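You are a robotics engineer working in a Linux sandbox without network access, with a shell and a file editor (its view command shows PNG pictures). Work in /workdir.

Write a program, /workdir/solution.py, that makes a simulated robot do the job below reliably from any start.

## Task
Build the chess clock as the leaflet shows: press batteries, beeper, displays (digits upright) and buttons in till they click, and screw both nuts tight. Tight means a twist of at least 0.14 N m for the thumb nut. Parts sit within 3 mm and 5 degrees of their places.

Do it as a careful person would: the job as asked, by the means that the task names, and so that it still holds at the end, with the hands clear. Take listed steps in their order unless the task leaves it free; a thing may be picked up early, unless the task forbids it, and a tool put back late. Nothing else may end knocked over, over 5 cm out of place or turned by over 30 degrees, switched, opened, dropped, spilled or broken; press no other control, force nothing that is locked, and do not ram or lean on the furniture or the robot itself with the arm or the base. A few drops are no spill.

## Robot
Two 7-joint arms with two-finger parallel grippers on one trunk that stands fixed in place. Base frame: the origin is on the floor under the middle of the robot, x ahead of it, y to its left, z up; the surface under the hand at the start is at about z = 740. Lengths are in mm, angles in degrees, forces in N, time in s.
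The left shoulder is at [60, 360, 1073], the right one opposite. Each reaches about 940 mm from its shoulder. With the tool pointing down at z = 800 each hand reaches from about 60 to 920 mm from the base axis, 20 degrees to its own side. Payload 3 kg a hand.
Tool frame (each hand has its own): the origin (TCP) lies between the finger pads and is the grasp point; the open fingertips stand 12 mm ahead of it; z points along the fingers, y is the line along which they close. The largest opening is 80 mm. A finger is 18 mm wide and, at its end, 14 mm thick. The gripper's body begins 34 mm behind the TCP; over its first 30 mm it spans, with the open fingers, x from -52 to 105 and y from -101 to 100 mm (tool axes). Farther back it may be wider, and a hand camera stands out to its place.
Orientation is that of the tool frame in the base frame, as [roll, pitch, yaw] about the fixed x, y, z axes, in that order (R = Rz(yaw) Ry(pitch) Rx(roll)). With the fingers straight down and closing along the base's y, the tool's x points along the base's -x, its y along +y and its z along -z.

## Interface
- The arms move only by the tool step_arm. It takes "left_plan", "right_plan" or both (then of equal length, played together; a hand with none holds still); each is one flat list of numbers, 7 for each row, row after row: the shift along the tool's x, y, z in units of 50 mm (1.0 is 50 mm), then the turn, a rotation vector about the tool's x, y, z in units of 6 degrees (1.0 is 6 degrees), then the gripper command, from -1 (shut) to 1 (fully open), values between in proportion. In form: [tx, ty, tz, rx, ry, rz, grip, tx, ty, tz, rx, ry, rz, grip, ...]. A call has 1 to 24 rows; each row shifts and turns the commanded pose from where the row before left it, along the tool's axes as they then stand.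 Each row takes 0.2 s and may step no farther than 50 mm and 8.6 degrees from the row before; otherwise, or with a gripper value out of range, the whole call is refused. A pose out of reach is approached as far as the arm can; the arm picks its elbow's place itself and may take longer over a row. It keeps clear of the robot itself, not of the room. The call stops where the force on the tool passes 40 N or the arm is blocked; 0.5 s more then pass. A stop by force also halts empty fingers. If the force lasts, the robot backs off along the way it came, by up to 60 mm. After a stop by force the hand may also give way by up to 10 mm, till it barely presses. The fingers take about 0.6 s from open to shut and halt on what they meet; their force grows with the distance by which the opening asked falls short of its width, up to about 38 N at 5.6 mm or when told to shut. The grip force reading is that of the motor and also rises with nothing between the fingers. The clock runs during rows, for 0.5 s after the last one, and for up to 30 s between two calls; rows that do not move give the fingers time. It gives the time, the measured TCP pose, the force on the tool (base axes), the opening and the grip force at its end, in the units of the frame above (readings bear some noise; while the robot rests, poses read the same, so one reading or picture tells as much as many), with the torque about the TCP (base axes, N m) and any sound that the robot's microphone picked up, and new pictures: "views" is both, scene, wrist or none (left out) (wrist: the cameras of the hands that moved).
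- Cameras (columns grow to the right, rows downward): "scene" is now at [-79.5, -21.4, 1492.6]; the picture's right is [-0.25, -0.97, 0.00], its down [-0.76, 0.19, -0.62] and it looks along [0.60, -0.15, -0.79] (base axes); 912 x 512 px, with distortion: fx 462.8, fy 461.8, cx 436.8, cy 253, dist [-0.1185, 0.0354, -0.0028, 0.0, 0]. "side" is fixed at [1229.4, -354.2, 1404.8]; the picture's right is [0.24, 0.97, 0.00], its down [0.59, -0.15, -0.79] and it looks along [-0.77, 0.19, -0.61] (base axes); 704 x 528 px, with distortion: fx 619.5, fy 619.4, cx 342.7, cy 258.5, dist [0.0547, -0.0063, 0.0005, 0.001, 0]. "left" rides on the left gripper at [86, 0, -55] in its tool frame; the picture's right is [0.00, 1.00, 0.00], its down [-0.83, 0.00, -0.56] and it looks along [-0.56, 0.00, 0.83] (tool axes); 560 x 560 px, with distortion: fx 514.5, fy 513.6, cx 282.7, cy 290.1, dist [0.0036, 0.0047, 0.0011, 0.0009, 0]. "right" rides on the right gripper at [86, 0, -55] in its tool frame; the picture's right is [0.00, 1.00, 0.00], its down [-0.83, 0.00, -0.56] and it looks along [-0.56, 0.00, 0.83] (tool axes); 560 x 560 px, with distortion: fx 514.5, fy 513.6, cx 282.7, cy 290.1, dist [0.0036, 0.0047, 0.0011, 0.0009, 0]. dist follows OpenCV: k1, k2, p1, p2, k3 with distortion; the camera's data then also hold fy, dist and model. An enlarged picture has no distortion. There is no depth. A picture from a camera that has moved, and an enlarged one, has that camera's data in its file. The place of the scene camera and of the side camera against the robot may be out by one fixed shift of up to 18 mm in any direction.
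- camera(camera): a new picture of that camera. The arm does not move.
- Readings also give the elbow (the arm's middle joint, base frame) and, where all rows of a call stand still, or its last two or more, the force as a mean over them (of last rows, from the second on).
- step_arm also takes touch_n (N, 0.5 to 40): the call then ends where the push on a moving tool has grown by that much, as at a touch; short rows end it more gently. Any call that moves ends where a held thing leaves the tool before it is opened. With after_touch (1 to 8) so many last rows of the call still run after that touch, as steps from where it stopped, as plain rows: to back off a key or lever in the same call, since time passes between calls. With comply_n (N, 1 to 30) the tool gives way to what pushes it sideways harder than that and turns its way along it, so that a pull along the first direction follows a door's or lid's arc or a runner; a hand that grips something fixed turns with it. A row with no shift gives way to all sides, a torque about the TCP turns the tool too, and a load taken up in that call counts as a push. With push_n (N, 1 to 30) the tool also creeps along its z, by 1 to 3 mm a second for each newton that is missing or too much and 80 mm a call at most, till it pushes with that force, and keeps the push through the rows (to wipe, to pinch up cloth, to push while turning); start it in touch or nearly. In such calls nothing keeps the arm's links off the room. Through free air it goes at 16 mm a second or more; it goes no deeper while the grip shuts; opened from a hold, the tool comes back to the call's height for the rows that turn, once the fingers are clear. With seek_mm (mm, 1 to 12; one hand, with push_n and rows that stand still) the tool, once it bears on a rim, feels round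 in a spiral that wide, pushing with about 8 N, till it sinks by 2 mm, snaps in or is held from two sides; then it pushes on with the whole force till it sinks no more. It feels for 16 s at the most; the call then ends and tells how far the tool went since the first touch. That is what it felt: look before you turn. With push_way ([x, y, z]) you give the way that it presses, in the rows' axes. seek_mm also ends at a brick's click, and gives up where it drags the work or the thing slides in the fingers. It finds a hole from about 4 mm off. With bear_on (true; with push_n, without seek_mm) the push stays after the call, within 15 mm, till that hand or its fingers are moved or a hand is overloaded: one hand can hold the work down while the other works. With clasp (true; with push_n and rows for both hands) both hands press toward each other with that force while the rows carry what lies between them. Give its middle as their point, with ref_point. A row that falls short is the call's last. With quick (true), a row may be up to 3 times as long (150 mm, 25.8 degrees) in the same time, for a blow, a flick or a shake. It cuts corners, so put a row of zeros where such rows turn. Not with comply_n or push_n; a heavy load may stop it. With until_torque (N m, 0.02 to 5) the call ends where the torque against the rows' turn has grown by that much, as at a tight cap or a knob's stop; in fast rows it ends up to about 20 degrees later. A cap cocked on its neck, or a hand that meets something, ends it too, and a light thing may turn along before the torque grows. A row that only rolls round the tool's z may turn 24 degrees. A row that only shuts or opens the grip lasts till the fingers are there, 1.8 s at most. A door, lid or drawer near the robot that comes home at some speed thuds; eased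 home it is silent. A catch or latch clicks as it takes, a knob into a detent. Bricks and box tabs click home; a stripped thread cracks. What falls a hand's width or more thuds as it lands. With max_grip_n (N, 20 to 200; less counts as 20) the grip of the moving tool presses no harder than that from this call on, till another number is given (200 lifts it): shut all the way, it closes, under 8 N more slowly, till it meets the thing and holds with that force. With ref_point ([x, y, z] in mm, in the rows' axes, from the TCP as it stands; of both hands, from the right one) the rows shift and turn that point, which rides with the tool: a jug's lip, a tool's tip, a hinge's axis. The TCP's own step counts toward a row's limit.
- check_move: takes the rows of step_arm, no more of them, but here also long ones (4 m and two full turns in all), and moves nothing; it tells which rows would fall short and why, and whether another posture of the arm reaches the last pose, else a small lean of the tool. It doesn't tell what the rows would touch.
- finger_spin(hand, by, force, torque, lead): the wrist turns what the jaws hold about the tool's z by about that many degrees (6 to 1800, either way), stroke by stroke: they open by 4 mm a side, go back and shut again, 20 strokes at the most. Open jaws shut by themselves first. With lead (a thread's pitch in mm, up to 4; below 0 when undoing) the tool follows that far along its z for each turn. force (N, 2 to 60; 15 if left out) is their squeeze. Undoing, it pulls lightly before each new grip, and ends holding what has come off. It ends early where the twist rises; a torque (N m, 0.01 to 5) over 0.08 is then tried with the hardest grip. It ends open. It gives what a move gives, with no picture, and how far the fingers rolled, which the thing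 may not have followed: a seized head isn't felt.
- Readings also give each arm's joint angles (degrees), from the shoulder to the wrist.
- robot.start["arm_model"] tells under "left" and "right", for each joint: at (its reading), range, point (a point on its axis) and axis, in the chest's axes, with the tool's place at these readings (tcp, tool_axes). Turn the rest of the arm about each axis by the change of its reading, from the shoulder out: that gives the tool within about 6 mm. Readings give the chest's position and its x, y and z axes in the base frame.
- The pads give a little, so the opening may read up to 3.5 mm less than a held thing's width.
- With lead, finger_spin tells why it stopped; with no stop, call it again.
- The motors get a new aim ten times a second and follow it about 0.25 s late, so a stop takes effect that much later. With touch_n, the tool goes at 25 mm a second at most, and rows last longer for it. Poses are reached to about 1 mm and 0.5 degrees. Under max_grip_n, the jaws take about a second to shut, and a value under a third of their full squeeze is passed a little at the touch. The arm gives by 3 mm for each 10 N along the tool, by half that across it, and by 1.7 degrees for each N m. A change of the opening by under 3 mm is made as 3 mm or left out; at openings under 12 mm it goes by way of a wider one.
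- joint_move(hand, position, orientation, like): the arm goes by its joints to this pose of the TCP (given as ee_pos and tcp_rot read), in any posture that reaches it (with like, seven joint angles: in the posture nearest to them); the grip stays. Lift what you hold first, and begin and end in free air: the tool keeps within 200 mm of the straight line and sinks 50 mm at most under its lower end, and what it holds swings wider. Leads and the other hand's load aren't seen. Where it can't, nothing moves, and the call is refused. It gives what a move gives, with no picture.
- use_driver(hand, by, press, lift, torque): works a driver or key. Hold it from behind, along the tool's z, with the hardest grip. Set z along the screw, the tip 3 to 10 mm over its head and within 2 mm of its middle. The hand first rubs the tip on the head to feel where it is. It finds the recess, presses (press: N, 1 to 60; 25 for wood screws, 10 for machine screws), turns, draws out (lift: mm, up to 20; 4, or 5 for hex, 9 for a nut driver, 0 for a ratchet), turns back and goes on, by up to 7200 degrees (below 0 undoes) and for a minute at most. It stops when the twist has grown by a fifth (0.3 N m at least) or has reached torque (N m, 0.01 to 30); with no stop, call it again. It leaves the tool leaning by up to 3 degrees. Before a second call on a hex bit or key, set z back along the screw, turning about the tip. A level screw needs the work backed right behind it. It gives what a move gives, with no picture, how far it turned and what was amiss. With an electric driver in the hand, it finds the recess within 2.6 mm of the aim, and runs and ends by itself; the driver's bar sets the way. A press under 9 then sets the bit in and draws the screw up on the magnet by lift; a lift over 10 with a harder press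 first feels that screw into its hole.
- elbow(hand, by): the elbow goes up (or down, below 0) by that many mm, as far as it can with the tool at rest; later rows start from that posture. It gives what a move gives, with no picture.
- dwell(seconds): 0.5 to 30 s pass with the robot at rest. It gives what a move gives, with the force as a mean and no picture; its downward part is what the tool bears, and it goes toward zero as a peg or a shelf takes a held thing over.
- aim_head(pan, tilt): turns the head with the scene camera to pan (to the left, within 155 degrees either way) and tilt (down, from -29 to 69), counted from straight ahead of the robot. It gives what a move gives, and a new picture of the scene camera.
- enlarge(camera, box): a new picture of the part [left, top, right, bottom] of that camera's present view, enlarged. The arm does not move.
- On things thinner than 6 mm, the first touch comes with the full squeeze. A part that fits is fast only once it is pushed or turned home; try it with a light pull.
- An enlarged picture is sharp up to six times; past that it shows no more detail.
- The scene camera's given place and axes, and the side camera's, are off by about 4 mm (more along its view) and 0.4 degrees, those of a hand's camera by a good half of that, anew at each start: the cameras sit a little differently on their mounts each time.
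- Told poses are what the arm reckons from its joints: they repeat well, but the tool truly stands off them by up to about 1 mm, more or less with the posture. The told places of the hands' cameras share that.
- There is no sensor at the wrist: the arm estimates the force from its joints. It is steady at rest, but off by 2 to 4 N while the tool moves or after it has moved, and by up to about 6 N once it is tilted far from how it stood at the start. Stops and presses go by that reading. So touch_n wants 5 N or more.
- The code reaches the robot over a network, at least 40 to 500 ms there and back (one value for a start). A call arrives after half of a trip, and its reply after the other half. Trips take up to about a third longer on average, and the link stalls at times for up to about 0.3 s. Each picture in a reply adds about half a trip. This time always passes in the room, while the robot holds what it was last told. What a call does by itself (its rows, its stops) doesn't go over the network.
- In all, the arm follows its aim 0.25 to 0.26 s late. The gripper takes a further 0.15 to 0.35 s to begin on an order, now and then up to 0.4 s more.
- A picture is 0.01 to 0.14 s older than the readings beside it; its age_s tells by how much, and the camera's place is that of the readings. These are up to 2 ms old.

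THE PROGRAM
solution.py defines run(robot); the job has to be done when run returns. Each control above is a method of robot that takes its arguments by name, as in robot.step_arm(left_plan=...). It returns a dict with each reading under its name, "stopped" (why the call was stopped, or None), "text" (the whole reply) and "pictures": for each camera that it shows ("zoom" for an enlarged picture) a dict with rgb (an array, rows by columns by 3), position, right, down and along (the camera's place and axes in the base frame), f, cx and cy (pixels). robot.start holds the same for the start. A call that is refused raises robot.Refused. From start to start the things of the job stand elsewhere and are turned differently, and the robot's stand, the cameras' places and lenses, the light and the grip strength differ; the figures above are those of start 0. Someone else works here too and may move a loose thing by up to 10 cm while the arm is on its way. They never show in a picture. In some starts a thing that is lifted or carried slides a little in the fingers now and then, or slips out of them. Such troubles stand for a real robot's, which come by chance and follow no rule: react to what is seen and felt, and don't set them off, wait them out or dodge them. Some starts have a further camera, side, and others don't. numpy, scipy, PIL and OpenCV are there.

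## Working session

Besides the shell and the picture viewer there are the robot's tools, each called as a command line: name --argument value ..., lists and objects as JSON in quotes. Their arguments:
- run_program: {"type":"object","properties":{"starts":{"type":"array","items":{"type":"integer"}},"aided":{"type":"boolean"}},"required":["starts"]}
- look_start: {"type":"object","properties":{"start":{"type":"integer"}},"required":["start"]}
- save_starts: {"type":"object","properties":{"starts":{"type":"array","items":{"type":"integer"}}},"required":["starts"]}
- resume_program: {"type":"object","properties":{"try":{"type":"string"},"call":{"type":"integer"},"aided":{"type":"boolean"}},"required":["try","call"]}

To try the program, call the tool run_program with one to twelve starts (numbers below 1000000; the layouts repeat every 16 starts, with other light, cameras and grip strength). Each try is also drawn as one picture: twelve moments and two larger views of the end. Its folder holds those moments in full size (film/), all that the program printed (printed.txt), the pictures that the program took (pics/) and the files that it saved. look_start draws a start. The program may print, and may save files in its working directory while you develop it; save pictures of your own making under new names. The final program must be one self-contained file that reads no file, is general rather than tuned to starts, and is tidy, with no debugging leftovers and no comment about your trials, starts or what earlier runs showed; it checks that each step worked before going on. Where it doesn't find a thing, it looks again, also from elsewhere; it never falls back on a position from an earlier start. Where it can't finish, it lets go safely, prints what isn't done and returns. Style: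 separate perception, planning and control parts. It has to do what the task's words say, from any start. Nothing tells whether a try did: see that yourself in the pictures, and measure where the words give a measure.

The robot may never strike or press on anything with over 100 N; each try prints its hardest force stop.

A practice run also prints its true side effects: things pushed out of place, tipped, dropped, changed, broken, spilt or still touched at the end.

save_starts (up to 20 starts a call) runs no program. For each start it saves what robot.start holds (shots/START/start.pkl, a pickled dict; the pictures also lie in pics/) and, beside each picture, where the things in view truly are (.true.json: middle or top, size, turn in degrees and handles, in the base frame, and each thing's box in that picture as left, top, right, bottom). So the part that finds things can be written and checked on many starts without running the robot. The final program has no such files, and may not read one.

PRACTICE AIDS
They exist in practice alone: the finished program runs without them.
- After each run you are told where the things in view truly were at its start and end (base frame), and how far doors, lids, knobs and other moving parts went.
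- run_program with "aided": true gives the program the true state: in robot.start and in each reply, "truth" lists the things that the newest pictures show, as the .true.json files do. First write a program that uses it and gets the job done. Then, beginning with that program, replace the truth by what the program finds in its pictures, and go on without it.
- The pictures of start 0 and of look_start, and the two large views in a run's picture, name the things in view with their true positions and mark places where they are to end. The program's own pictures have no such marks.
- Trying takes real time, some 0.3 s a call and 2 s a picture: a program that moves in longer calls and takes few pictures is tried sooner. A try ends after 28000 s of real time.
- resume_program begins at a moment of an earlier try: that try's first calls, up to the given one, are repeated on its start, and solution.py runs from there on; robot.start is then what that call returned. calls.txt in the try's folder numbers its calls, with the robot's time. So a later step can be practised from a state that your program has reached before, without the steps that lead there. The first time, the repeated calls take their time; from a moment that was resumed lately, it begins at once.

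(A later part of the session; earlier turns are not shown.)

```bash
cd /workdir; cat src/70_job*; cat src/64_handler*
```

```text
# ======================================================================================
# The job
# ======================================================================================


class Job:
    """The leaflet's steps in their order, each tried again after a setback."""

    ATTEMPTS = 10

    def __init__(self, robot):
        self.crew = Crew(Link(robot))
        self.world = self.crew.world
        self.inspector = Inspector(self.crew)
        self.handler = Handler(self.crew, self.inspector)
        self.fitter = Fitter(self.crew, self.inspector, self.handler)

    def steps(self):
        """The name and action of each step, and whether the later ones depend on it."""
        yield "find the parts", self.inspector.begin, True
        yield "bring the case within reach", self.bring_case_near, True
        yield "check the hands' cameras", self.calibrate_hands, True
        for slot in SLOTS:
            yield f"put the {slot.name} in", functools.partial(self.install, slot), True
            if slot.kind is NUT:
                yield f"tighten the {slot.name}", functools.partial(self.fitter.tighten, slot), False

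    def calibrate_hands(self):
        for arm in self.crew.arms:
            if not arm.calibrated:
                self.inspector.calibrate_hand(arm)

    def clear_away(self, things, pose):
        """Takes things to where they are not in the way of the case at that pose."""
        for thing in things:
            self.handler.put_aside(self.handler.pick_up([thing]), [pose(CASE.shape.corners * [1.3, 1.5, 1])])

    def bring_case_near(self):
        if self.crew.planner().slots_in_reach():
            return
        clock, sites = self.world.clock, FloorPlan(self.world, self.crew.arms).site()
        if not sites:
            raise Setback("there is no room for the case nearer by")
        self.clear_away(self.world.parts_within(sites[0], FloorPlan.ELBOW_ROOM), sites[0])
        self.handler.set_down(self.handler.pick_up([clock]), sites)
        self.inspector.survey()
        if not self.crew.planner().slots_in_reach():
            raise Setback("the case is still too far off")

    def candidates(self, kind):
        """The things of a kind to choose from; those that keep failing are searched for anew."""
        world = self.world
        if all(len(world.mishaps_at(thing)) > 1 for thing in world.of_kind(kind)):
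            world.things = world.others(*world.of_kind(kind))
            self.inspector.search(kind)
        strays = world.parts_within(world.clock.pose, -3)
        self.clear_away([thing for thing in strays if thing.kind is not kind], world.clock.pose)
        return [thing for thing in strays if thing.kind is kind] or world.of_kind(kind)

    def fetch(self, slot):
        """Gets a part into a hand that can put it into the slot; returns that arm."""
        for _ in range(4):
            arm = next((arm for arm in self.crew.arms if arm.load), None)
            arm = arm or self.handler.pick_up(self.candidates(slot.kind), slot)
            planner = self.crew.planner()
            if not planner.placement(arm, arm.load, slot) and planner.taking(arm, arm.load):
                arm = self.handler.hand_over(arm)
            if planner.placement(arm, arm.load, slot):
                return arm
            self.handler.put_aside(arm)
        raise Setback(f"the {slot.name} cannot be brought to the clock")

    def install(self, slot):
        if slot not in self.world.seated:
            self.fitter.insert(self.fetch(slot), slot)
        self.fitter.settle(slot)

    def recover(self, kept=None):
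        """Sees what the hands still hold; unless that is of the kept kind, puts it down and looks round."""
        arms = self.crew.arms
        self.crew.link.call("dwell", seconds=1)
        for arm in arms:
            arm.aim = arm.pose
            if arm.load and arm.width < arm.load.width - 4:
                arm.load = None
        if all(arm.load for arm in arms):
            self.handler.release(arms[0], 8)
        for arm in arms:
            if arm.load and arm.load.kind is not kept:
                self.handler.put_aside(arm)
        if not any(arm.load for arm in arms):
            self.inspector.survey()

    def persist(self, action):
        """Tells whether the action has worked out in one of its attempts."""
        wanted = next((slot.kind for slot in SLOTS if slot not in self.world.seated), None)
        for attempt in range(self.ATTEMPTS):
            try:
                if attempt:
                    self.recover(wanted if attempt % 2 else None)
                action()
                return True
            except (Setback, ValueError, IndexError, cv2.error) as setback:
                print(f"Setback: {setback}.")
        return False

    def withdraw(self):
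        """Puts down what the hands hold and takes them clear."""
        if any(arm.load for arm in self.crew.arms):
            self.recover()
        self.crew.park(*self.crew.arms)

    def run(self):
        undone, going = [], True
        for name, action, needed in self.steps():
            if not (going and self.persist(action)):
                undone.append(name)
                going = going and not needed
        if not self.persist(self.withdraw):
            undone.append("take the hands clear")
        print("Not done: " + "; ".join(undone) + "." if undone else "The chess clock is built.")


def run(robot):
    Job(robot).run()
class Handler:
    """Picks things up, passes them from hand to hand and sets them down."""

    def __init__(self, crew, inspector):
        self.crew, self.inspector, self.world = crew, inspector, crew.world

    def look_from(self, pick, backs):
        pose = self.crew.planner().lookout(pick.arm, pick.tool, backs)
        if pose is None:
            raise Setback(f"there is no room to look at the {pick.thing.kind.name}")
        self.crew.travel(pick.arm, pose)

    def pick_up(self, things, slot=None):
        """Lifts the handiest of the things, with a grasp chosen at close sight; returns the arm."""
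        planner = self.crew.planner(lenient=True)
        pick = cheapest(planner.pick(thing, slot) for thing in things)
        if pick is None:
            raise Setback(f"the {things[0].kind.name} is out of reach")
        arm, thing = pick.arm, pick.thing
        try:
            arm.opening = 80
            self.look_from(pick, (150, 120, 90))
            self.inspector.look_over(arm, thing)
            pick = self.crew.planner().pick(thing, slot, [arm]) or self.hemmed_in(arm, thing)
            self.look_from(pick, (65, 80, 100))
            self.inspector.look_closely(arm, thing)
            tool = thing.kind.rolled(thing.pose) @ pick.grasp.pose
            arm.opening = pick.opening
            self.reach_in(arm, tool, 22)
            self.grip(arm, thing, pick.grasp, tool)
        except Setback:
            self.world.mishaps.append(pick)
            raise
        self.world.things.remove(thing)
        arm.move(arm.aim.advanced(-30), shift=10)
        return arm

    def hemmed_in(self, arm, thing):
        """Gives a pick up; from the second time on, it first makes room for the next one."""
        if self.world.mishaps_at(thing):
            blocker = self.crew.planner().blocker(thing)
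            if blocker:
                self.put_aside(self.pick_up([blocker]))
            else:
                self.draw_out(arm, thing)
        raise Setback(f"there is no room for the fingers round the {thing.kind.name}")

    def draw_out(self, arm, thing):
        """Draws a thing away from its neighbours with the shut fingertips."""
        planner = self.crew.planner(lenient=True)
        top = np.r_[thing.centre[:2], thing.outline[:, 2].max() + FINGERTIP + 12]
        over = planner.upright_at(top, 0, thing.pose.yaw, [arm])
        if over:
            arm.opening = 0
            self.crew.travel(arm, over.pose)
            if arm.feel(-18 * Z_AXIS, 5):
                arm.play(arm.rows_along([arm.aim.shifted(planner.way_out(arm, thing))], 3), push_n=4)
            arm.move(arm.pose.lifted(30), shift=10)

    def reach_in(self, arm, tool, depth):
        """Brings the open fingers round a thing, giving way if they meet anything."""
        arm.glide(tool.advanced(-depth), tool.R[:, 2])
        if arm.feel(tool.R[:, 2] * depth, 9, 5) and np.linalg.norm(arm.pose.p - tool.p) > 1.5:
            arm.move(arm.pose.advanced(-depth - 10), shift=10)
            raise Setback(f"the {arm.name} fingers met something")

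    def grip(self, arm, thing, grasp, tool):
        """Shuts the fingers; the pads square the thing, but what the tool is off along them remains."""
        arm.set_opening(0)
        if not -3.6 < arm.width - grasp.width < 1.5:
            width = arm.width
            arm.set_opening(max(width, grasp.width) + 5)
            arm.move(arm.aim.advanced(-40), shift=10)
            raise Setback(f"the fingers closed to {width:.1f} mm on the {thing.kind.name}")
        error = (tool.inverse() @ arm.pose).offset_from(Pose()) * [1, 0, 1, 0, 1, 0]
        arm.load = Load(thing, (grasp.pose @ Pose().nudged(error)).inverse(), grasp.width)

    def release(self, arm, spare=4.0):
        """Opens the fingers and draws them off."""
        arm.set_opening((arm.load or arm).width + spare)
        arm.load = None
        arm.move(arm.aim.advanced(-25), shift=6, leeway=np.inf)

    def hand_over(self, giver):
        """Passes a part to the other hand, which takes it from its top."""
        planner, load = self.crew.planner(), giver.load
        taker, meeting = planner.other(giver), planner.meeting(giver)
        if meeting is None:
            raise Setback("there is no room for the hands to meet")
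        self.crew.travel(giver, meeting.tool)
        self.inspector.check_load(giver)
        taker.opening = 80
        self.crew.travel(taker, (giver.pose @ self.taking(giver).tool).advanced(-70), alone=False)
        seen = self.inspector.look_across(taker, giver)
        grasp = self.taking(giver).grasp
        taker.opening = grasp.width + 8
        self.reach_in(taker, seen @ grasp.pose, 14)
        self.grip(taker, load.thing, grasp, seen @ grasp.pose)
        self.release(giver, 8)
        giver.move(giver.aim.advanced(-50))
        return taker

    def taking(self, giver):
        taking = self.crew.planner().taking(giver, giver.load)
        if taking is None:
            raise Setback(f"the {giver.load.kind.name} has slid in the fingers")
        return taking

    def set_down(self, arm, poses):
        """Puts the load down at the first of these poses that the hand can get to."""
        load, planner = arm.load, self.crew.planner()
        handy = (pose for pose in poses if planner.stance(arm, load.tool_for(pose).lifted(3), load.width + 6) < 25)
        pose = next(handy, None)
        if pose is None:
            raise Setback(f"there is no room to put the {load.kind.name} down")
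        self.crew.travel(arm, load.tool_for(pose).lifted(60))
        if arm.calibrated:
            with contextlib.suppress(Setback):
                self.inspector.check_load(arm)
        tool = load.tool_for(pose)
        arm.move(tool.lifted(35), shift=12)
        for _ in range(2):
            if arm.height_over(tool) > 1.5:
                arm.feel(-(arm.height_over(tool) + 3) * Z_AXIS, 6, 3)
        load.thing.pose, load.thing.doubt = pose, 2.0
        self.world.things.append(load.thing)
        self.release(arm, 6)

    def put_aside(self, arm, kept_free=()):
        load = arm.load
        rest = min(load.kind.rests, key=lambda rest: load.tool_for(rest).R[2, 2] + rest.p[2] / 1000)
        self.set_down(arm, FloorPlan(self.world, self.crew.arms).spots(arm, load.thing, rest, kept_free))
```

```bash
cd /workdir; cat src/54_planner*; cat src/52_grasps*
```

```text
FAR_APART = 12.0


def gap_between(one, other):
    """The distance between two (shape, pose) pairs, up to FAR_APART; below zero where they overlap."""
    gap = FAR_APART
    for (shape, pose), (solid, solid_pose) in ((one, other), (other, one)):
        points = (solid_pose.inverse() @ pose)(shape.probes)
        low, high = solid.bounds
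        points = points[((points > low - gap) & (points < high + gap)).all(1)]
        if len(points):
            gap = min(gap, solid.distance(points).min())
    return gap


def crowding(gap):
    return np.inf if gap < 0.4 else max(12 / (gap + 0.6) - 1, 0)


def viewing_pose(arm, point, yaw, lean, distance):
    """The tool pose that puts the point in the middle of the hand camera's picture."""
    axes = tool_axes(yaw, lean)
    return Pose(np.asarray(point, float) - axes @ arm.mount([0, 0, distance]), axes)


class Choice:
    """An option of the planner, with its cost."""

    def __init__(self, cost, **details):
        self.cost = cost
        vars(self).update(details)


def cheapest(choices):
    return min((choice for choice in choices if choice and choice.cost < np.inf),
               key=lambda choice: choice.cost, default=None)


class Planner:
    """Chooses grasps and poses by clearance and reach; it holds for the world as it now is."""

    DETOUR = 20.0                           # the cost of having to set a part down on the way

    def __init__(self, world, arms, lenient=False):
        self.world, self.arms, self.lenient = world, arms, lenient
        self.placements = {}

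    def other(self, arm):
        return next(other for other in self.arms if other is not arm)

    def nearest_arm(self, point):
        return min(self.arms, key=lambda arm: np.linalg.norm(point - arm.kinematics.shoulder))

    def slots_in_reach(self):
        places = self.world.clock.pose([slot.pose.p for slot in SLOTS])
        return all(np.linalg.norm((place - self.nearest_arm(place).kinematics.shoulder)[:2]) < 765 for place in places)

    def crowding_of(self, body, skipped=()):
        """The cost of a (shape, pose) pair's nearness to the table and to what lies on it."""
        shape, pose = body
        points = pose(shape.probes)
        if points[:, 2].min() < TABLE_Z + 0.6:
            return np.inf
        cost, low, high = 0.0, points.min(0) - 30, points.max(0) + 30
        for thing in self.world.others(*skipped):
            outline = thing.outline
            if (outline.max(0) > low).all() and (outline.min(0) < high).all():
                doubt = 0.0 if self.lenient and thing.kind is not LEAFLET else thing.doubt
                gap = gap_between(body, (thing.kind.shape, thing.pose.lifted(-doubt)))
                cost += crowding(gap if gap == FAR_APART else gap - doubt)
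        return min(cost, 60.0) if self.lenient else cost

    def reach(self, arm, tool):
        """The cost of an arm's posture, and of its being far over on the other arm's side."""
        return arm.kinematics.effort(tool) + max(-arm.side * tool.p[1] - 150, 0) / 20

    def stance(self, arm, tool, opening, skipped=()):
        """The cost of having the hand at that pose."""
        cost = self.crowding_of((hand_shape(opening), tool), skipped)
        return cost + self.reach(arm, tool) if cost < np.inf else cost

    def repetition(self, arm, thing, tool):
        """The cost of trying what has failed before."""
        return sum(5 + 3 * (pick.arm is arm) + 6 * (np.linalg.norm(tool.offset_from(pick.tool)) < 20)
                   for pick in self.world.mishaps_at(thing))

    def placement(self, arm, load, slot):
        """The best pose in the case's frame in which the arm can put its load into the slot."""
        key = arm.name, slot.name, tuple(np.round(np.r_[load.pose.p, load.pose.R.ravel()], 2) + 0.0)
        if key not in self.placements:
            clock, options = self.world.clock, []
            for pose in slot.variants:
                tool = load.tool_for(pose)
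                if angle_between(tool.R[:, 2], -Z_AXIS) < (4 if slot.kind is NUT else 30):
                    cost = crowding(gap_between((hand_shape(load.width + 3), tool), (clock.kind.shape, Pose())))
                    if cost < np.inf:
                        cost += self.stance(arm, clock.pose @ tool, load.width + 3, [clock, load.thing])
                    options.append(Choice(cost, pose=pose))
            self.placements[key] = cheapest(options)
        return self.placements[key]

    def taking(self, giver, load):
        """The grasp by which the other hand can take a part from its top, in a posture that its wrist allows."""
        top, options = load.pose.R[:, 2], []
        if load.kind not in TURNABLE or top[0] > 0.3 or top[2] < -0.3:
            return None
        for grasp in GRASPS[load.kind]:
            tool = load.pose @ grasp.pose
            crosswise = not load.kind.round and giver.side * tool.R[1, 0] < -0.99
            if grasp.pose.R[2, 2] < -0.999 and (tool.R[1, 1] < -0.99 or crosswise):
                gap = gap_between((hand_shape(load.width), Pose()), (hand_shape(grasp.width + 8 * crosswise), tool))
                options.append(Choice(grasp.cost + crowding(gap - 0.5), grasp=grasp, tool=tool))
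        return cheapest(options)

    def meeting(self, giver):
        """Where the giver is to hold out its load."""
        taking = self.taking(giver, giver.load)
        lean = -angle_between(taking.tool.R[:, 2], Z_AXIS) / 2
        options = []
        for x, height in itertools.product((560, 500, 620), (130, 170)):
            tool = Pose([x, 0, TABLE_Z + height], tool_axes(-90 * giver.side, lean))
            tool = tool.lifted(max(TABLE_Z + 100 - wrist_bottom(tool), 0))
            options.append(Choice(height / 40 + self.stance(giver, tool, 30)
                                  + self.stance(self.other(giver), tool @ taking.tool, 30)
                                  + self.stance(self.other(giver), (tool @ taking.tool).advanced(-80), 30), tool=tool))
        return cheapest(options)

    def onward(self, arm, load, slot):
        """The cost of getting a load from the hand into the slot."""
        direct = self.placement(arm, load, slot)
        if direct:
            return min(direct.cost, self.DETOUR)
        taking = self.taking(arm, load)
        if taking:
            taken = Load(load.thing, taking.grasp.pose.inverse(), taking.grasp.width)
            placement = self.placement(self.other(arm), taken, slot)
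            return min(taking.cost + (placement.cost if placement else np.inf), self.DETOUR)
        return self.DETOUR + 5

    def pick(self, thing, slot=None, arms=None):
        """The best arm, grasp and opening for a thing that is bound for the slot, if for any."""
        best = None
        pose = thing.kind.rolled(thing.pose)
        for grasp in sorted(GRASPS[thing.kind], key=lambda grasp: grasp.cost):
            if best and grasp.cost + 2 > best.cost:
                break
            tool = pose @ grasp.pose
            if angle_between(tool.R[:, 2], -Z_AXIS) > 36:
                continue
            opened = cheapest(Choice(extra + self.crowding_of((hand_shape(grasp.width + spare), tool), [thing]),
                                     opening=grasp.width + spare) for spare, extra in ((8, 0), (4.5, 2)))
            for arm in (arms or self.arms) if opened else ():
                cost = grasp.cost + opened.cost + self.reach(arm, tool) + self.repetition(arm, thing, tool)
                if cost < (best.cost if best else np.inf):
                    load = Load(thing, grasp.pose.inverse(), grasp.width)
                    cost += self.onward(arm, load, slot) if slot else 0
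                    option = Choice(cost, thing=thing, arm=arm, grasp=grasp, tool=tool, opening=opened.opening)
                    best = cheapest([best, option])
        return best

    def blocker(self, thing):
        """The loose part that alone keeps the fingers from a thing, if it can itself be picked up."""
        near = [other for other in self.world.others(thing) if other.distance(thing.centre)[0] < 120]
        for other in () if self.pick(thing) else near:
            cleared = copy.copy(self.world)
            cleared.things = self.world.others(other)
            if other.kind in PARTS and Planner(cleared, self.arms).pick(thing) and self.pick(other):
                return other
        return None

    def upright_at(self, point, opening, yaw, arms=None):
        """The handiest arm and pose, with the fingers down and square to the yaw, at a point."""
        poses = [Pose(point, tool_axes(yaw + quarter)) for quarter in range(0, 360, 90)]
        return cheapest(Choice(self.stance(arm, pose, opening) + np.linalg.norm(pose.offset_from(arm.aim)) / 60,
                               arm=arm, pose=pose) for arm in arms or self.arms for pose in poses)

    def vantage(self, point):
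        """An arm and a pose from which its camera looks as steeply as may be down at a point."""
        options = []
        for arm, yaw, lean in itertools.product(self.arms, (0, -90, 90), (34, 20, 5)):
            pose = viewing_pose(arm, point, heading(point - arm.kinematics.shoulder) + yaw, lean, 320)
            options.append(Choice(self.stance(arm, pose, 80) - lean / 4, arm=arm, pose=pose))
        return cheapest(options)

    def way_out(self, arm, thing):
        """The shift that takes a thing best away from its neighbours and towards the arm."""
        def cost(shift):
            return sum(self.crowding_of((thing.kind.shape, thing.pose.shifted(share * shift).lifted(3)), [thing])
                       for share in (0.3, 1)) + np.linalg.norm(thing.centre + shift - arm.kinematics.shoulder) / 20

        return min((25 * level(angle) for angle in range(0, 360, 30)), key=cost)

    def extent(self, arm, pose):
        """Points on the hand and its load, with the tool at that pose."""
        points = pose(hand_shape(80).probes)
        if arm.load:
            points = np.vstack([points, (pose @ arm.load.pose)(arm.load.kind.shape.corners)])
        return points

    def overhead(self, arm, pose):
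        """The pose, raised over all that lies about and drawn back from the leaflet."""
        skyline = max((thing.outline[:, 2].max() for thing in self.world.things if thing.kind is not LEAFLET),
                      default=TABLE_Z + 150)
        lowest = min(self.extent(arm, pose)[:, 2].min(), wrist_bottom(pose))
        pose = pose.lifted(max(max(skyline, TABLE_Z + 50) + 20 - lowest, 0))
        for leaflet in self.world.of_kind(LEAFLET):
            normal = leaflet.pose.R[:, 2]
            ahead = (pose.p - leaflet.pose.p) @ normal
            pose = pose.shifted(unit(normal * [1, 1, 0]) * max(125 - ahead, 0) / np.linalg.norm(normal[:2]))
        return pose

    def leeway_below(self, arm, pose):
        """How far the tool may sink from that pose, with the hand and its load still clear of what is under them."""
        points = self.extent(arm, pose)
        gaps = [points[:, 2] - TABLE_Z - 22, [wrist_bottom(pose) - TABLE_Z - 58]]
        for thing in self.world.things:
            if thing.kind is LEAFLET:
                gaps.append((thing.pose.inverse()(points)[:, 2] - 25) / thing.pose.R[2, 2])
            else:
                low, high = thing.outline.min(0), thing.outline.max(0)
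                over = ((points > low - 25) & (points < high + 25))[:, :2].all(1)
                gaps.append(points[over, 2] - high[2])
        return max(np.concatenate(gaps).min() - 12, 0)

    def skimming(self, arm, way):
        """The same way, but as low as is safe, and no lower than the hand is now."""
        poses = subdivided(way, 20, 8)
        heights = [max(pose.p[2] - self.leeway_below(arm, pose), arm.aim.p[2]) for pose in poses]
        return [pose.lifted(max(heights[max(index - 1, 0):index + 2]) - pose.p[2]) for index, pose in enumerate(poses)]

    def route(self, arm, goal, joints):
        """Poses that lead over everything to the goal, turning the way that the joints allow.

        A round part is carried low, as it would bounce and roll far if it fell from a height.
        """
        start, end = self.overhead(arm, arm.aim), self.overhead(arm, goal)
        change = joints - arm.joints
        count = int(np.abs(change).max() / 30) + 1
        between = [Pose(start.towards(end, share).p, arm.kinematics.chain(arm.joints + change * share)[2].R)
                   for share in np.arange(1, count) / count]
        way = [arm.aim.lifted(start.p[2] - arm.aim.p[2]), start, *(self.overhead(arm, pose) for pose in between),
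               end, goal.lifted(end.p[2] - goal.p[2])]
        return [*(self.skimming(arm, way) if arm.load and arm.load.kind.round else way), goal]

    def lookout(self, arm, tool, backs):
        """A free pose at one of these distances back from the tool's; near the trunk it leans in from farther out."""
        across = level(heading(tool.p - arm.kinematics.shoulder) + 90)
        poses = (Pose(tool.p, turn(lean * across) @ tool.R).advanced(-back) for lean in (0, 12, 24) for back in backs)
        return next((pose for pose in poses if self.stance(arm, pose, 40) < 25), None)

    def both_sides(self, arm, pose):
        """Free poses to either side of this one, for pictures that give depth."""
        sides = [pose.shifted(pose.R[:, 1] * shift) for shift in (50, -50)]
        return [side if self.stance(arm, side, 80) < 25 else pose for side in sides]

    def clock_lookout(self, arm, tool, point):
        """A pose near the tool's from which the camera sees much of the clock past the load."""
        clock, options = self.world.clock, []
        points = clock.pose(clock.kind.shape.points[::3])
        weights = np.exp(-np.linalg.norm(points - point, axis=1) / 80)
        for back, x, y in itertools.product((90, 130), (0, -45, -90), (0, -60, 60)):
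            pose = (tool @ Pose([x, y, 0])).lifted(back)
            seen = weights @ arm.preview(pose).shows(points) / weights.sum()
            options.append(Choice(np.linalg.norm(pose.p - tool.p) / 60 - 10 * seen, pose=pose))
        for option in sorted(options, key=lambda option: option.cost):
            if self.stance(arm, option.pose, 40) < 25:
                return option.pose
        return None


class FloorPlan:
    """The table from above, as a grid, for finding room on it."""

    PITCH, ORIGIN, SIZE = 5.0, np.array([300.0, -750.0]), (130, 300)
    ELBOW_ROOM = 30                         # to be kept free of parts round the case

    def __init__(self, world, arms):
        self.world = world
        self.places = self.ORIGIN + self.PITCH * np.stack(np.indices(self.SIZE), -1)
        self.shoulders = {arm.name: arm.kinematics.shoulder[:2] for arm in arms}

    def covered(self, outlines):
        mask = np.zeros(self.SIZE, np.uint8)
        for outline in outlines:
            cells = np.round((outline[:, :2] - self.ORIGIN) / self.PITCH).astype(np.int32)
            cv2.fillConvexPoly(mask, cv2.convexHull(np.ascontiguousarray(cells[:, ::-1])), 1)
        return mask

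    def room(self, outlines, footprint):
        """For each place, the gap that a footprint there leaves to the outlines and the table's edge."""
        free = self.covered([self.world.outline]) & (1 - self.covered(outlines))
        distance = cv2.distanceTransform(free, cv2.DIST_L2, 5) * self.PITCH
        kernel = self.covered([footprint[:, :2] + self.ORIGIN + 22 * self.PITCH])[:45, :45]
        kernel[22, 22] = 1
        return cv2.erode(distance, kernel)

    def stretch(self, names, points):
        """For each place, how far points that go with it lie beyond the easy reach of these arms."""
        spans = [np.linalg.norm(self.places + point[:2] - self.shoulders[name], axis=-1)
                 for name in names for point in points]
        return np.max([np.maximum(span - 745, 400 - span) for span in spans], axis=0).clip(0)

    def best_places(self, costs, poses, count):
        """The cheapest few poses, given a map of costs for each pose about the origin."""
        costs = np.array(costs)[:, ::2, ::2]
        order = np.unravel_index(np.argsort(costs, axis=None)[:count], costs.shape)
        return [poses[index].shifted([*self.places[2 * row, 2 * column], TABLE_Z])
                for index, row, column in zip(*order) if costs[index, row, column] < np.inf]

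    def spots(self, arm, thing, rest, kept_free=()):
        """Good poses in which the arm might set a thing down, the best first."""
        outlines = [other.outline for other in self.world.others(thing)] + list(kept_free)
        middle, poses, costs = np.zeros((1, 3)), [], []
        remoteness = (self.stretch([arm.name], middle) + self.stretch(self.shoulders, middle) / 30
                      + np.linalg.norm(self.places - thing.pose.p[:2], axis=-1) / 100)
        for yaw in range(0, 360, 30):
            poses.append(flat_pose([0, 0, 0], yaw) @ rest)
            room = self.room(outlines, poses[-1](thing.kind.shape.corners))
            cost = np.where(room < 10, np.inf, np.maximum(40 - room, 0))
            costs.append(cost + remoteness + abs(wrap(yaw - 90, 180)) / 20)
        return self.best_places(costs, poses, 400)

    def site(self):
        """Where the case had best stand: within reach of both arms, with little to clear away."""
        clock = self.world.clock
        small = [thing for thing in self.world.of_kind(*PARTS) if thing.kind.span < 100]
        fixed = [thing.outline for thing in self.world.others(clock, *small)]
        poses, costs = [], []
        for change in range(-90, 91, 15):
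            poses.append(flat_pose([0, 0, 0], clock.pose.yaw + change))
            footprint = poses[-1](CASE.shape.corners)
            room = self.room(fixed, footprint)
            cost = np.where(room < 10, np.inf, np.maximum(20 - room, 0)) + abs(change) / 15
            cost += self.stretch(self.shoulders, poses[-1]([slot.pose.p for slot in SLOTS]))
            cost += np.linalg.norm(self.places - clock.pose.p[:2], axis=-1) / 50
            costs.append(cost + sum(8 * (self.room([thing.outline], footprint) < self.ELBOW_ROOM) for thing in small))
        return self.best_places(costs, poses, 1)


class Grasp:
    """The tool's pose in a part's frame, the part's width between the pads, and a cost."""

    def __init__(self, pose, width, cost=0.0):
        self.pose, self.width, self.cost = pose, width, cost


def pinches(site, inward, across, width, depths, cost=0.0):
    """Grasps that close along across, with the fingertips at each depth inward of the site."""
    grasps = []
    for (rank, depth), lean, sign in itertools.product(enumerate(depths), (0, -12, 12, -24, 24), (1, -1)):
        axes = np.c_[np.cross(sign * across, inward), sign * across, inward] @ turn([0, lean, 0])
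        reach = (depth - 9 * abs(np.sin(np.radians(lean)))) / np.cos(np.radians(lean))
        if reach > 2:
            pose = Pose(site, axes).advanced(reach - FINGERTIP)
            grasps.append(Grasp(pose, width, cost + 1.5 * rank + abs(lean) / 6))
    return grasps


def from_above(x, y, z, across, width, depths, cost=0.0):
    return pinches([x, y, z], -Z_AXIS, across, width, depths, cost)


def from_end(z, inward, width, depths):
    """Along a round part's axis."""
    return [grasp for angle in range(0, 180, 15)
            for grasp in pinches([0, 0, z], inward * Z_AXIS, level(angle), width, depths)]


def from_side(z, width, depths, cost=0.0):
    """On the flanks of a round part that lies with its x down."""
    return pinches([0, 0, z], X_AXIS, Y_AXIS, width, depths, cost)


def slantwise(sites, width):
    """On the flanks of a round part, from any slant: for one that has fallen into a tight corner."""
    return [grasp for z, roll in itertools.product(sites, (0, -12, 12, -24, 24))
            for grasp in pinches([0, 0, z], level(roll), level(roll + 90), width, [4, 7, 2.2], 30 + abs(roll) / 6)]


def by_ends(z, length, depths):
    """On the two ends of a round part that lies with its x down."""
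    return [grasp for y in (0, -4, 4)
            for grasp in pinches([0, y, z], X_AXIS, Z_AXIS, length, depths, 2 + abs(y) / 2)]


def display_grasps():
    """From the front; and, for one that has fallen over, from the back and from either edge."""
    grasps = from_above(0, 0, 14, X_AXIS, 58, [10, 7]) + pinches([0, 0, 0], Z_AXIS, X_AXIS, 58, [9], 2)
    grasps += from_above(0, 0, 14, Y_AXIS, 24, [6.2, 10])
    for side in (-1, 1):
        grasps += from_above(side * 12, 0, 14, Y_AXIS, 24, [6.2, 10], 4)
        grasps += pinches([side * 15, 0, 0], Z_AXIS, Y_AXIS, 24, [10, 7])
        grasps += pinches([0, side * 12, 3], -side * Y_AXIS, X_AXIS, 58, [14])
        grasps += pinches([0, side * 12, 7], -side * Y_AXIS, Z_AXIS, 14, [10])
    return grasps


def rocker_grasps():
    """Beside the axle; best with the axle on the camera's side of the fingers."""
    grasps = [grasp for x in (-20, 20) for depth, cost in ((7, 0), (4.5, 10))
              for grasp in from_above(x, 0, 5, Y_AXIS, 10, [depth], cost)]
    return [Grasp(grasp.pose, grasp.width, grasp.cost + 8 * (grasp.pose.inverse().p[0] < 0)) for grasp in grasps]


def plunger_grasps():
    """By either end; and, for one that has fallen over, by the stem, the head's flanks or its faces."""
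    return [*from_end(37, -1, 22, [11]), *from_end(0, 1, 8, [14]), *from_side(12, 8, [4, 2.5]),
            *from_side(31, 22, [6, 3], 8), *pinches([-11, 0, 31], X_AXIS, Z_AXIS, 12, [6], 12), *slantwise([31], 22)]


GRASPS = {
    CASE: [*from_above(0, -48.5, 26, Y_AXIS, 3, [13]),
           *(grasp for side in (-1, 1) for grasp in from_above(side * 35, 48.5, 26, Y_AXIS, 3, [13], 4)),
           *(grasp for side in (-1, 1) for grasp in from_above(side * 83.5, 30, 26, X_AXIS, 3, [13], 8))],
    BEEPER: [*from_end(15, -1, 16, [9.5, 7.5]), *from_end(0, 1, 16, [6]), *from_side(-2.5, 16, [6]),
             *by_ends(7.5, 15, [5.5, 3]), *slantwise((0, 7.5, 15), 16)],
    BATTERY: [*(grasp for z in (0, -10, 10) for grasp in from_side(z, 14.5, [4, 5.5, 2.5], abs(z) / 3)),
              *by_ends(0, 50, [5.5, 3]), *slantwise(range(-21, 22, 7), 14.5)],
    BOARD: from_above(0, 12, 14, X_AXIS, 16, [8]) + from_above(0, 12, 14, Y_AXIS, 24, [9], 0.5),
    DISPLAY: display_grasps(),
    BUTTON: [*from_end(22, -1, 13, [7.3]), *from_end(0, 1, 13, [10]), *from_side(2.5, 13, [5, 3]),
             *from_side(11, 13, [5, 3], 1), *by_ends(11, 22, [5.5, 3]), *slantwise((1, 11, 20), 13)],
    ROCKER: rocker_grasps(),
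    COVER: [*(grasp for x in (0, -25, 25) for grasp in from_above(x, 34, 28, Y_AXIS, 24, [11], abs(x) / 10)),
            *from_above(0, -2, 15, X_AXIS, 23.6, [11], 2)],
    NUT: [*from_end(14, -1, 19.8, [7.5, 5, 4]), *from_end(0, 1, 19.8, [7.5]), *from_side(-1.5, 19.8, [6]),
          *from_side(9, 19.8, [6], 1), *by_ends(7, 14, [6]), *slantwise((4, 9, 14), 19.8)],
    WHITE_PLUNGER: plunger_grasps(),
    BLACK_PLUNGER: plunger_grasps(),
}
TURNABLE = (BEEPER, DISPLAY, BUTTON, NUT, WHITE_PLUNGER, BLACK_PLUNGER)      # by passing from hand to hand


class Load:
    """A thing between the pads, with its pose in the tool frame as it was gripped and as last seen."""

    def __init__(self, thing, pose, width):
        self.thing, self.kind, self.width = thing, thing.kind, width
        self.gripped = self.pose = thing.kind.rolled(pose, Z_AXIS)

    def tool_for(self, pose):
        """The tool's pose that puts the thing at that pose."""
        return pose @ self.pose.inverse()
```

```bash
cd /workdir; cat src/60_control* src/62_inspector*
```

```text
# ======================================================================================
# Control: the arms and their cameras
# ======================================================================================


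class Setback(Exception):
    """A step did not work out; it may be tried again."""


class Link:
    """Calls the robot and keeps its newest readings."""

    def __init__(self, robot):
        self.robot = robot
        self.readings = dict(robot.start)
        self.clicks = 0                     # how many have been heard

    def call(self, name, **arguments):
        try:
            reply = getattr(self.robot, name)(**arguments)
        except self.robot.Refused as refusal:
            raise Setback(f"{name} was refused: {refusal}") from None
        self.readings.update(reply)
        self.clicks += any(sound in str(reply.get("heard")) for sound in ("snap", "click"))
        return reply


class Arm:
    """One arm with its gripper and its camera."""

    ROW_SHIFT, ROW_TURN, CALL_ROWS = 45.0, 8.0, 24
    CAMERA = Pose([86, 0, -55], turn([0, -34.22, 0]) @ turn([0, 0, 90]))      # in the tool frame, as built

    def __init__(self, link, name):
        self.link, self.name = link, name
        start = link.readings
        chest = Pose(start["chest position"], np.array(start["chest axes"], float).T)
        self.kinematics = Kinematics(start["arm_model"][name], chest)
        self.side = 1.0 if name == "left" else -1.0
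        self.drift = np.zeros(3)            # from the told TCP to the one that goes with the camera's told place
        self.aim = self.pose                # the commanded pose, from which rows are counted
        self.opening = min(self.width, 80.0)
        self.lens = View(start["pictures"][name])
        self.correction, self.calibrated, self.palette = Pose(), False, None
        self.load = None

    def reading(self, what):
        return self.link.readings[f"{self.name}_{what}"]

    @property
    def pose(self):
        rot = Rotation.from_euler("xyz", self.reading("tcp_rot"), degrees=True).as_matrix()
        return Pose(self.reading("ee_pos") + self.drift, rot)

    @property
    def joints(self):
        return np.array(self.reading("joint angles"), float)

    @property
    def width(self):
        return float(self.reading("grip_width"))

    @property
    def force(self):
        return np.array(self.reading("contact_force"), float)

    @property
    def lag(self):
        """How far the tool is from its aim, in mm and degrees together."""
        return float(np.linalg.norm(self.aim.offset_from(self.pose)))

    @property
    def mount(self):
        """The camera's pose in the tool frame."""
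        return self.CAMERA @ self.correction

    def command(self, name, aim, **arguments):
        """A call that is to take the tool to the aim; returns why it was stopped, if it was."""
        stopped = self.link.call(name, **arguments)["stopped"] or ""
        self.aim = self.pose if stopped or aim is None else aim
        if "left the tool" in stopped:
            self.load = None
        return stopped

    def expect(self, stopped, reason=None):
        """Any stop is a setback, but for one with that reason; tells whether there was one."""
        if stopped and not (reason and reason in stopped):
            raise Setback(f"the {self.name} arm was stopped: {stopped}")
        return bool(stopped)

    def play(self, poses, **options):
        """Sends one row for each pose; returns why they were stopped, if they were."""
        for first in range(0, len(poses), self.CALL_ROWS):
            part, plan = poses[first:first + self.CALL_ROWS], []
            for last, pose in zip([self.aim, *part], part):
                step = last.inverse() @ pose
                plan += [float(value) for value in (*step.p / 50, *turn_of(step.R) / 6, self.opening / 40 - 1)]
            stopped = self.command("step_arm", part[-1], **{f"{self.name}_plan": plan}, **options)
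            if stopped:
                return stopped
        return ""

    def rows_along(self, poses, shift=ROW_SHIFT):
        """Poses one row apart that lead from the present aim through the given ones."""
        return subdivided([self.aim, *poses], shift, self.ROW_TURN)[1:]

    def move(self, *poses, shift=ROW_SHIFT, leeway=7.0):
        """Straight moves through free air; the aim is then drawn towards where the tool is."""
        self.expect(self.play(self.rows_along(poses, shift)))
        lag = self.lag
        self.aim = self.aim.towards(self.pose, 0.6 if lag < 7 else 1.0)
        if lag > leeway:
            raise Setback(f"the {self.name} arm fell short of its aim")

    def glide(self, pose, way):
        """Comes to a pose slowly and along a direction, which leaves the least error in the joints."""
        self.move(pose.shifted(-12 * way), shift=15)
        self.move(pose.shifted(-5 * way), shift=1.2)
        self.move(pose, shift=1.0)

    def feel(self, shift, force, pace=2.0):
        """Moves by that shift, or till the push has grown by that force; tells whether it has."""
        start, way = self.aim, unit(shift)
        touched = self.expect(self.play(self.rows_along([start.shifted(shift)], pace), touch_n=force), "row's line")
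        if touched:
            self.aim = start.shifted(way * ((self.pose.p - start.p) @ way))
        return touched

    def height_over(self, pose):
        return float(self.pose.p[2] - pose.p[2])

    def swing(self, pose, joints):
        """A move by the joints into the given posture."""
        angles = Rotation.from_matrix(pose.R).as_euler("xyz", degrees=True)
        self.expect(self.command("joint_move", pose, hand=self.name, position=(pose.p - self.drift).tolist(),
                                 orientation=angles.tolist(), like=joints.tolist()))

    def set_opening(self, opening):
        self.opening = float(np.clip(opening, 0, 80))
        self.play([self.aim])

    def screens(self, pose):
        """What hides things from the hand camera."""
        held = [(self.load.kind.shape, pose @ self.load.pose)] if self.load else []
        return [(fingers_shape(round(self.width)), pose), *held]

    def preview(self, pose):
        """The hand camera's view, but for its picture, with the tool at that pose."""
        self.lens.camera, self.lens.screens = pose @ self.mount, self.screens(pose)
        return self.lens

    def photograph(self, points=None, margin=0.0):
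        """A picture of the hand camera, enlarged to the given points and margin (mm) round them."""
        box = None if points is None else zoom_box(self.preview(self.pose), np.atleast_2d(points), margin)
        if box is None:
            picture = self.link.call("camera", camera=self.name)["pictures"][self.name]
        else:
            picture = self.link.call("enlarge", camera=self.name, box=box)["pictures"]["zoom"]
        view = View(picture, self.correction, self.palette)
        change = (view.told @ self.CAMERA.inverse()).p - self.pose.p
        self.drift, self.aim = self.drift + change, self.aim.shifted(change)
        view.screens, self.palette = self.screens(self.pose), view.palette
        return view


def zoom_box(view, points, margin):
    """A box of the view's own proportions round the points; None if it is nearly the whole view."""
    pixels = view.project(points)
    spare = margin * view.scale(points.mean(0))
    low = np.clip(pixels.min(0) - spare, 0, view.size)
    high = np.clip(pixels.max(0) + spare, 0, view.size)
    share = max(((high - low) / view.size).max(), 1 / 5)
    if share > 0.88:
        return None
    half = view.size * share / 2
    middle = np.clip((low + high) / 2, half, view.size - half)
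    return [int(round(v)) for v in (*(middle - half), *(middle + half))]


class Crew:
    """Both arms, moved so that they keep clear of each other and of what is on the table."""

    def __init__(self, link):
        self.link = link
        self.arms = [Arm(link, name) for name in ("left", "right")]
        self.world = World(self.arms)

    def planner(self, lenient=False):
        return Planner(self.world, self.arms, lenient)

    def travel(self, arm, goal, alone=True, leeway=7.0):
        """Takes the hand up, across and down to a pose; the other arm makes way first.

        A load is carried slowly, and swung into another posture only if the arm is in a strait.
        """
        if alone:
            self.park(self.planner().other(arm))
        joints = arm.kinematics.posture(goal)
        if joints is None:
            raise Setback(f"the {arm.name} arm cannot reach its goal")
        planner = self.planner()
        *way, above, goal = planner.route(arm, goal, joints)
        shift = 20 if arm.load else arm.ROW_SHIFT
        arm.move(*way, shift=shift, leeway=np.inf)
        high = planner.overhead(arm, way[-1]).lifted(50)
        wanted = arm.kinematics.settle(high, joints)
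        if wanted is not None and (arm.lag > 5 or np.abs(arm.joints - wanted).max() > (70 if arm.load else 30)):
            arm.aim = arm.pose
            arm.move(planner.overhead(arm, arm.pose).lifted(50), leeway=np.inf)
            arm.swing(high, wanted)
        arm.move(above, goal, shift=shift, leeway=leeway)

    def bring_over(self, point, opening, height, skew=0.0):
        """Brings a hand, fingers down, to a height over a point in the clock; returns its arm."""
        choice = self.planner().upright_at(point, opening, self.world.clock.pose.yaw + skew)
        if choice is None:
            raise Setback("neither hand can get at the clock")
        choice.arm.opening = opening
        self.travel(choice.arm, choice.pose.lifted(height))
        return choice.arm

    def park(self, *arms):
        for arm in arms:
            rest = Pose([430, arm.side * 550 - 50, TABLE_Z + 260], tool_axes(0))
            if np.linalg.norm(rest.offset_from(arm.pose)) > 10:
                self.travel(arm, rest, alone=False, leeway=50)


class Inspector:
    """Takes the cameras to where they are needed and keeps the world up to date."""

    HEAD_AIM = {"pan": -6, "tilt": 47}
    WORK_AREA = np.array(list(itertools.product((330, 1000), (-740, 620), [TABLE_Z])))
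    STANCES = [(0, 25, 300), (0, 0, 200), (-75, 0, 220), (75, 0, 220), (-40, 20, 220), (40, 20, 220), (0, 38, 200)]

    def __init__(self, crew):
        self.crew, self.link, self.world = crew, crew.link, crew.world
        self.head_correction = Pose()

    def head_views(self):
        """A wide picture of the scene camera, and a close one of the table made of enlarged parts."""
        self.crew.park(*self.crew.arms)
        wide = View(self.link.call("aim_head", **self.HEAD_AIM)["pictures"]["scene"], self.head_correction)
        pixels = wide.project(self.WORK_AREA).clip(0, wide.size)
        low, high, size = pixels.min(0), pixels.max(0), np.round(wide.size * 0.28)
        starts = [np.linspace(a, b - step, int((b - a) / (step - 12)) + 1) for a, b, step in zip(low, high, size)]
        corners = np.round(list(itertools.product(*starts)))
        boxes = np.c_[corners, corners + size].astype(int).tolist()
        tiles = [self.link.call("enlarge", camera="scene", box=box)["pictures"]["zoom"] for box in boxes]
        return wide, View(stitched(tiles), self.head_correction, wide.palette)

    def survey(self):
        """Finds everything anew; returns the scene camera's views."""
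        views = self.head_views()
        self.world.survey(*views)
        self.search(self.world.clock.kind)
        return views

    def search(self, kind):
        """Goes over the table with the hand cameras till a thing of that kind is known."""
        points = [np.array([x, y, TABLE_Z]) for y in (0, 220, 440, -220, -440) for x in (480, 740)]
        if self.world.clock.pose:
            points.insert(0, self.world.clock.centre)
        while not self.world.of_kind(kind):
            if not points:
                raise Setback(f"no {kind.name} is to be seen")
            vantage = self.crew.planner().vantage(points.pop(0))
            if vantage:
                vantage.arm.opening = 80
                self.crew.travel(vantage.arm, vantage.pose, leeway=np.inf)
                self.world.discover(vantage.arm.photograph())

    def begin(self):
        """Finds everything, and with it the errors of the scene camera and of one hand's camera."""
        world = self.world
        wide, close = self.survey()
        seen = world.clock.pose
        self.calibrate_hand(self.crew.planner().nearest_arm(seen.p))
        shift = world.clock.pose.p - seen.p
        close.camera = close.camera.shifted(shift)
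        targets = [(CASE.shape, world.clock.pose, [0.2, 0.2, 0.2, 0.05, 0.05, 0.05])]
        targets += [(thing.kind.shape, thing.pose.shifted(shift), [10, 10, 0.3, 0.1, 0.1, 3])
                    for thing in world.of_kind(COVER, *TRAYS)]
        correction, _ = calibrate([close], targets, 12)
        if np.linalg.norm(correction.p) > 35:
            raise Setback("the cameras do not agree on where the case is")
        self.head_correction = correction
        for view in (wide, close):
            view.camera = view.told @ correction
        world.survey(wide, close)

    def calibrate_hand(self, arm):
        """Finds the hand camera's error from pictures of the case from many sides."""
        clock, views = self.world.clock, []
        for yaw, lean, distance in self.STANCES:
            outward = clock.centre - arm.kinematics.shoulder
            pose = viewing_pose(arm, clock.centre, heading(outward) + yaw, lean, distance)
            poses = (pose.shifted(-back * level(heading(outward))) for back in (0, 30, 60))
            pose = next((pose for pose in poses if self.crew.planner().stance(arm, pose, 80) < 12), None)
            if pose:
                self.crew.travel(arm, pose, leeway=np.inf)
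                views.append(arm.photograph())
                if len(views) == 1:
                    self.resight(views[0], clock, 40)
        if len(views) < 3:
            raise Setback(f"the {arm.name} hand cannot get a good look at the case")
        target = clock.kind.shape, grounded(CASE, clock.pose), [10, 10, 0.05, 0.03, 0.03, 10]
        correction, (pose,) = calibrate(views, [target], 3)
        if min(edge_support([view], clock.kind.shape, pose) for view in views) < 0.3:
            raise Setback("the pictures of the case do not agree")
        arm.correction, arm.calibrated, clock.pose, clock.doubt = correction, True, pose, 0.5

    def resight(self, view, thing, reach):
        sighting = self.world.sight(view, thing, reach)
        if sighting is None:
            raise Setback(f"the {thing.kind.name} is not where it was")
        thing.pose = sighting.pose

    def pictures(self, arm, poses, points, margin):
        views = []
        for pose in poses:
            arm.move(pose, leeway=np.inf)
            views.append(arm.photograph(points, margin))
        return views

    def confirm(self, views, kind, pose, failure, least=0.2):
        if edge_support(views, kind.shape, pose) < least:
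            raise Setback(f"the {kind.name} {failure}")
        return pose

    def look_over(self, arm, thing):
        """Finds a thing and its neighbours anew from some way off, and measures it from two sides."""
        world = self.world
        view = arm.photograph(thing.outline, 70)
        self.resight(view, thing, 12 + 0.05 * thing.kind.span)
        for other in world.others(thing, *world.of_kind(LEAFLET)):
            if other.distance(thing.centre)[0] < 70 and view.shows(other.pose(other.kind.shape.points)).mean() > 0.25:
                sighting = world.sight(view, other, 0)
                if sighting:
                    other.pose, other.doubt = sighting.pose, 0.5
        world.discover(view)
        views = self.pictures(arm, self.crew.planner().both_sides(arm, arm.aim), thing.outline, 10)
        thing.pose = self.confirm(views, thing.kind, world.measured(views, thing), "is not where it was")
        thing.doubt = 0.5

    def look_closely(self, arm, thing):
        """Measures a thing once more, from just above it."""
        views = [arm.photograph(thing.outline, 8)]
        pose = refine(views, thing.kind.shape, thing.pose, [1, 1, 0.25, 0.2, 0.2, 1])
        thing.pose = self.confirm(views, thing.kind, pose, "is not where it was")

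    def check_load(self, arm):
        """Measures how a thing sits in the fingers; tells whether it has slid."""
        load = arm.load
        view = arm.photograph((arm.pose @ load.pose)(load.kind.shape.corners), 8)
        view.camera, view.screens = arm.mount, arm.screens(Pose())[:1]
        pose, slid = held_pose(view, load.kind, load.gripped)
        self.confirm([view], load.kind, pose, "does not sit in the fingers as it did", 0.2 if load.kind.large else 0.4)
        load.pose = load.kind.rolled(pose, Z_AXIS)
        if slid:
            load.gripped = load.pose
        return slid

    def look_across(self, taker, giver):
        """The pose of the giver's load as the taker's camera sees it, which also reads a display's face."""
        load, believed = giver.load, giver.pose @ giver.load.pose
        sides = [taker.aim.shifted(taker.aim.R[:, 1] * shift) for shift in (35, -35, 0)]
        views = [view.screened(giver.screens(giver.pose)[:1])
                 for view in self.pictures(taker, sides, believed(load.kind.shape.corners), 10)]
        pose = refine(views, load.kind.shape, believed, [1.5, 1.5, 1.5, 0.7, 0.7, 0.7])
        if load.kind is DISPLAY and right_way_round(views, DISPLAY, pose).R[:, 0] @ pose.R[:, 0] < 0:
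            load.gripped, load.pose, pose = (turned @ DISPLAY.twin for turned in (load.gripped, load.pose, pose))
        return self.confirm(views, load.kind, pose, f"does not show in the {giver.name} hand")

    def find_clock(self, arm, earlier=()):
        """Measures the clock in a new picture and the earlier ones; returns them all."""
        clock = self.world.clock
        views = [*earlier, arm.photograph(clock.outline, 15)]
        clock.pose = self.confirm(views, clock.kind, self.world.tracked(views), "is not where it was")
        return views

    def check_seat(self, slot):
        """Looks whether a part that was let go of sits in its place; if it seems not to, from other sides too."""
        clock = self.world.clock
        for skew in (0, 40, 80):
            arm = self.crew.bring_over(clock.pose(slot.top + 85 * Z_AXIS), 80, 0, skew)
            views = self.pictures(arm, self.crew.planner().both_sides(arm, arm.aim), clock.outline, 15)
            clock.pose = self.confirm(views, clock.kind, self.world.tracked(views), "is not where it was")
            if self.world.sits(views, slot):
                return True
        return False
```

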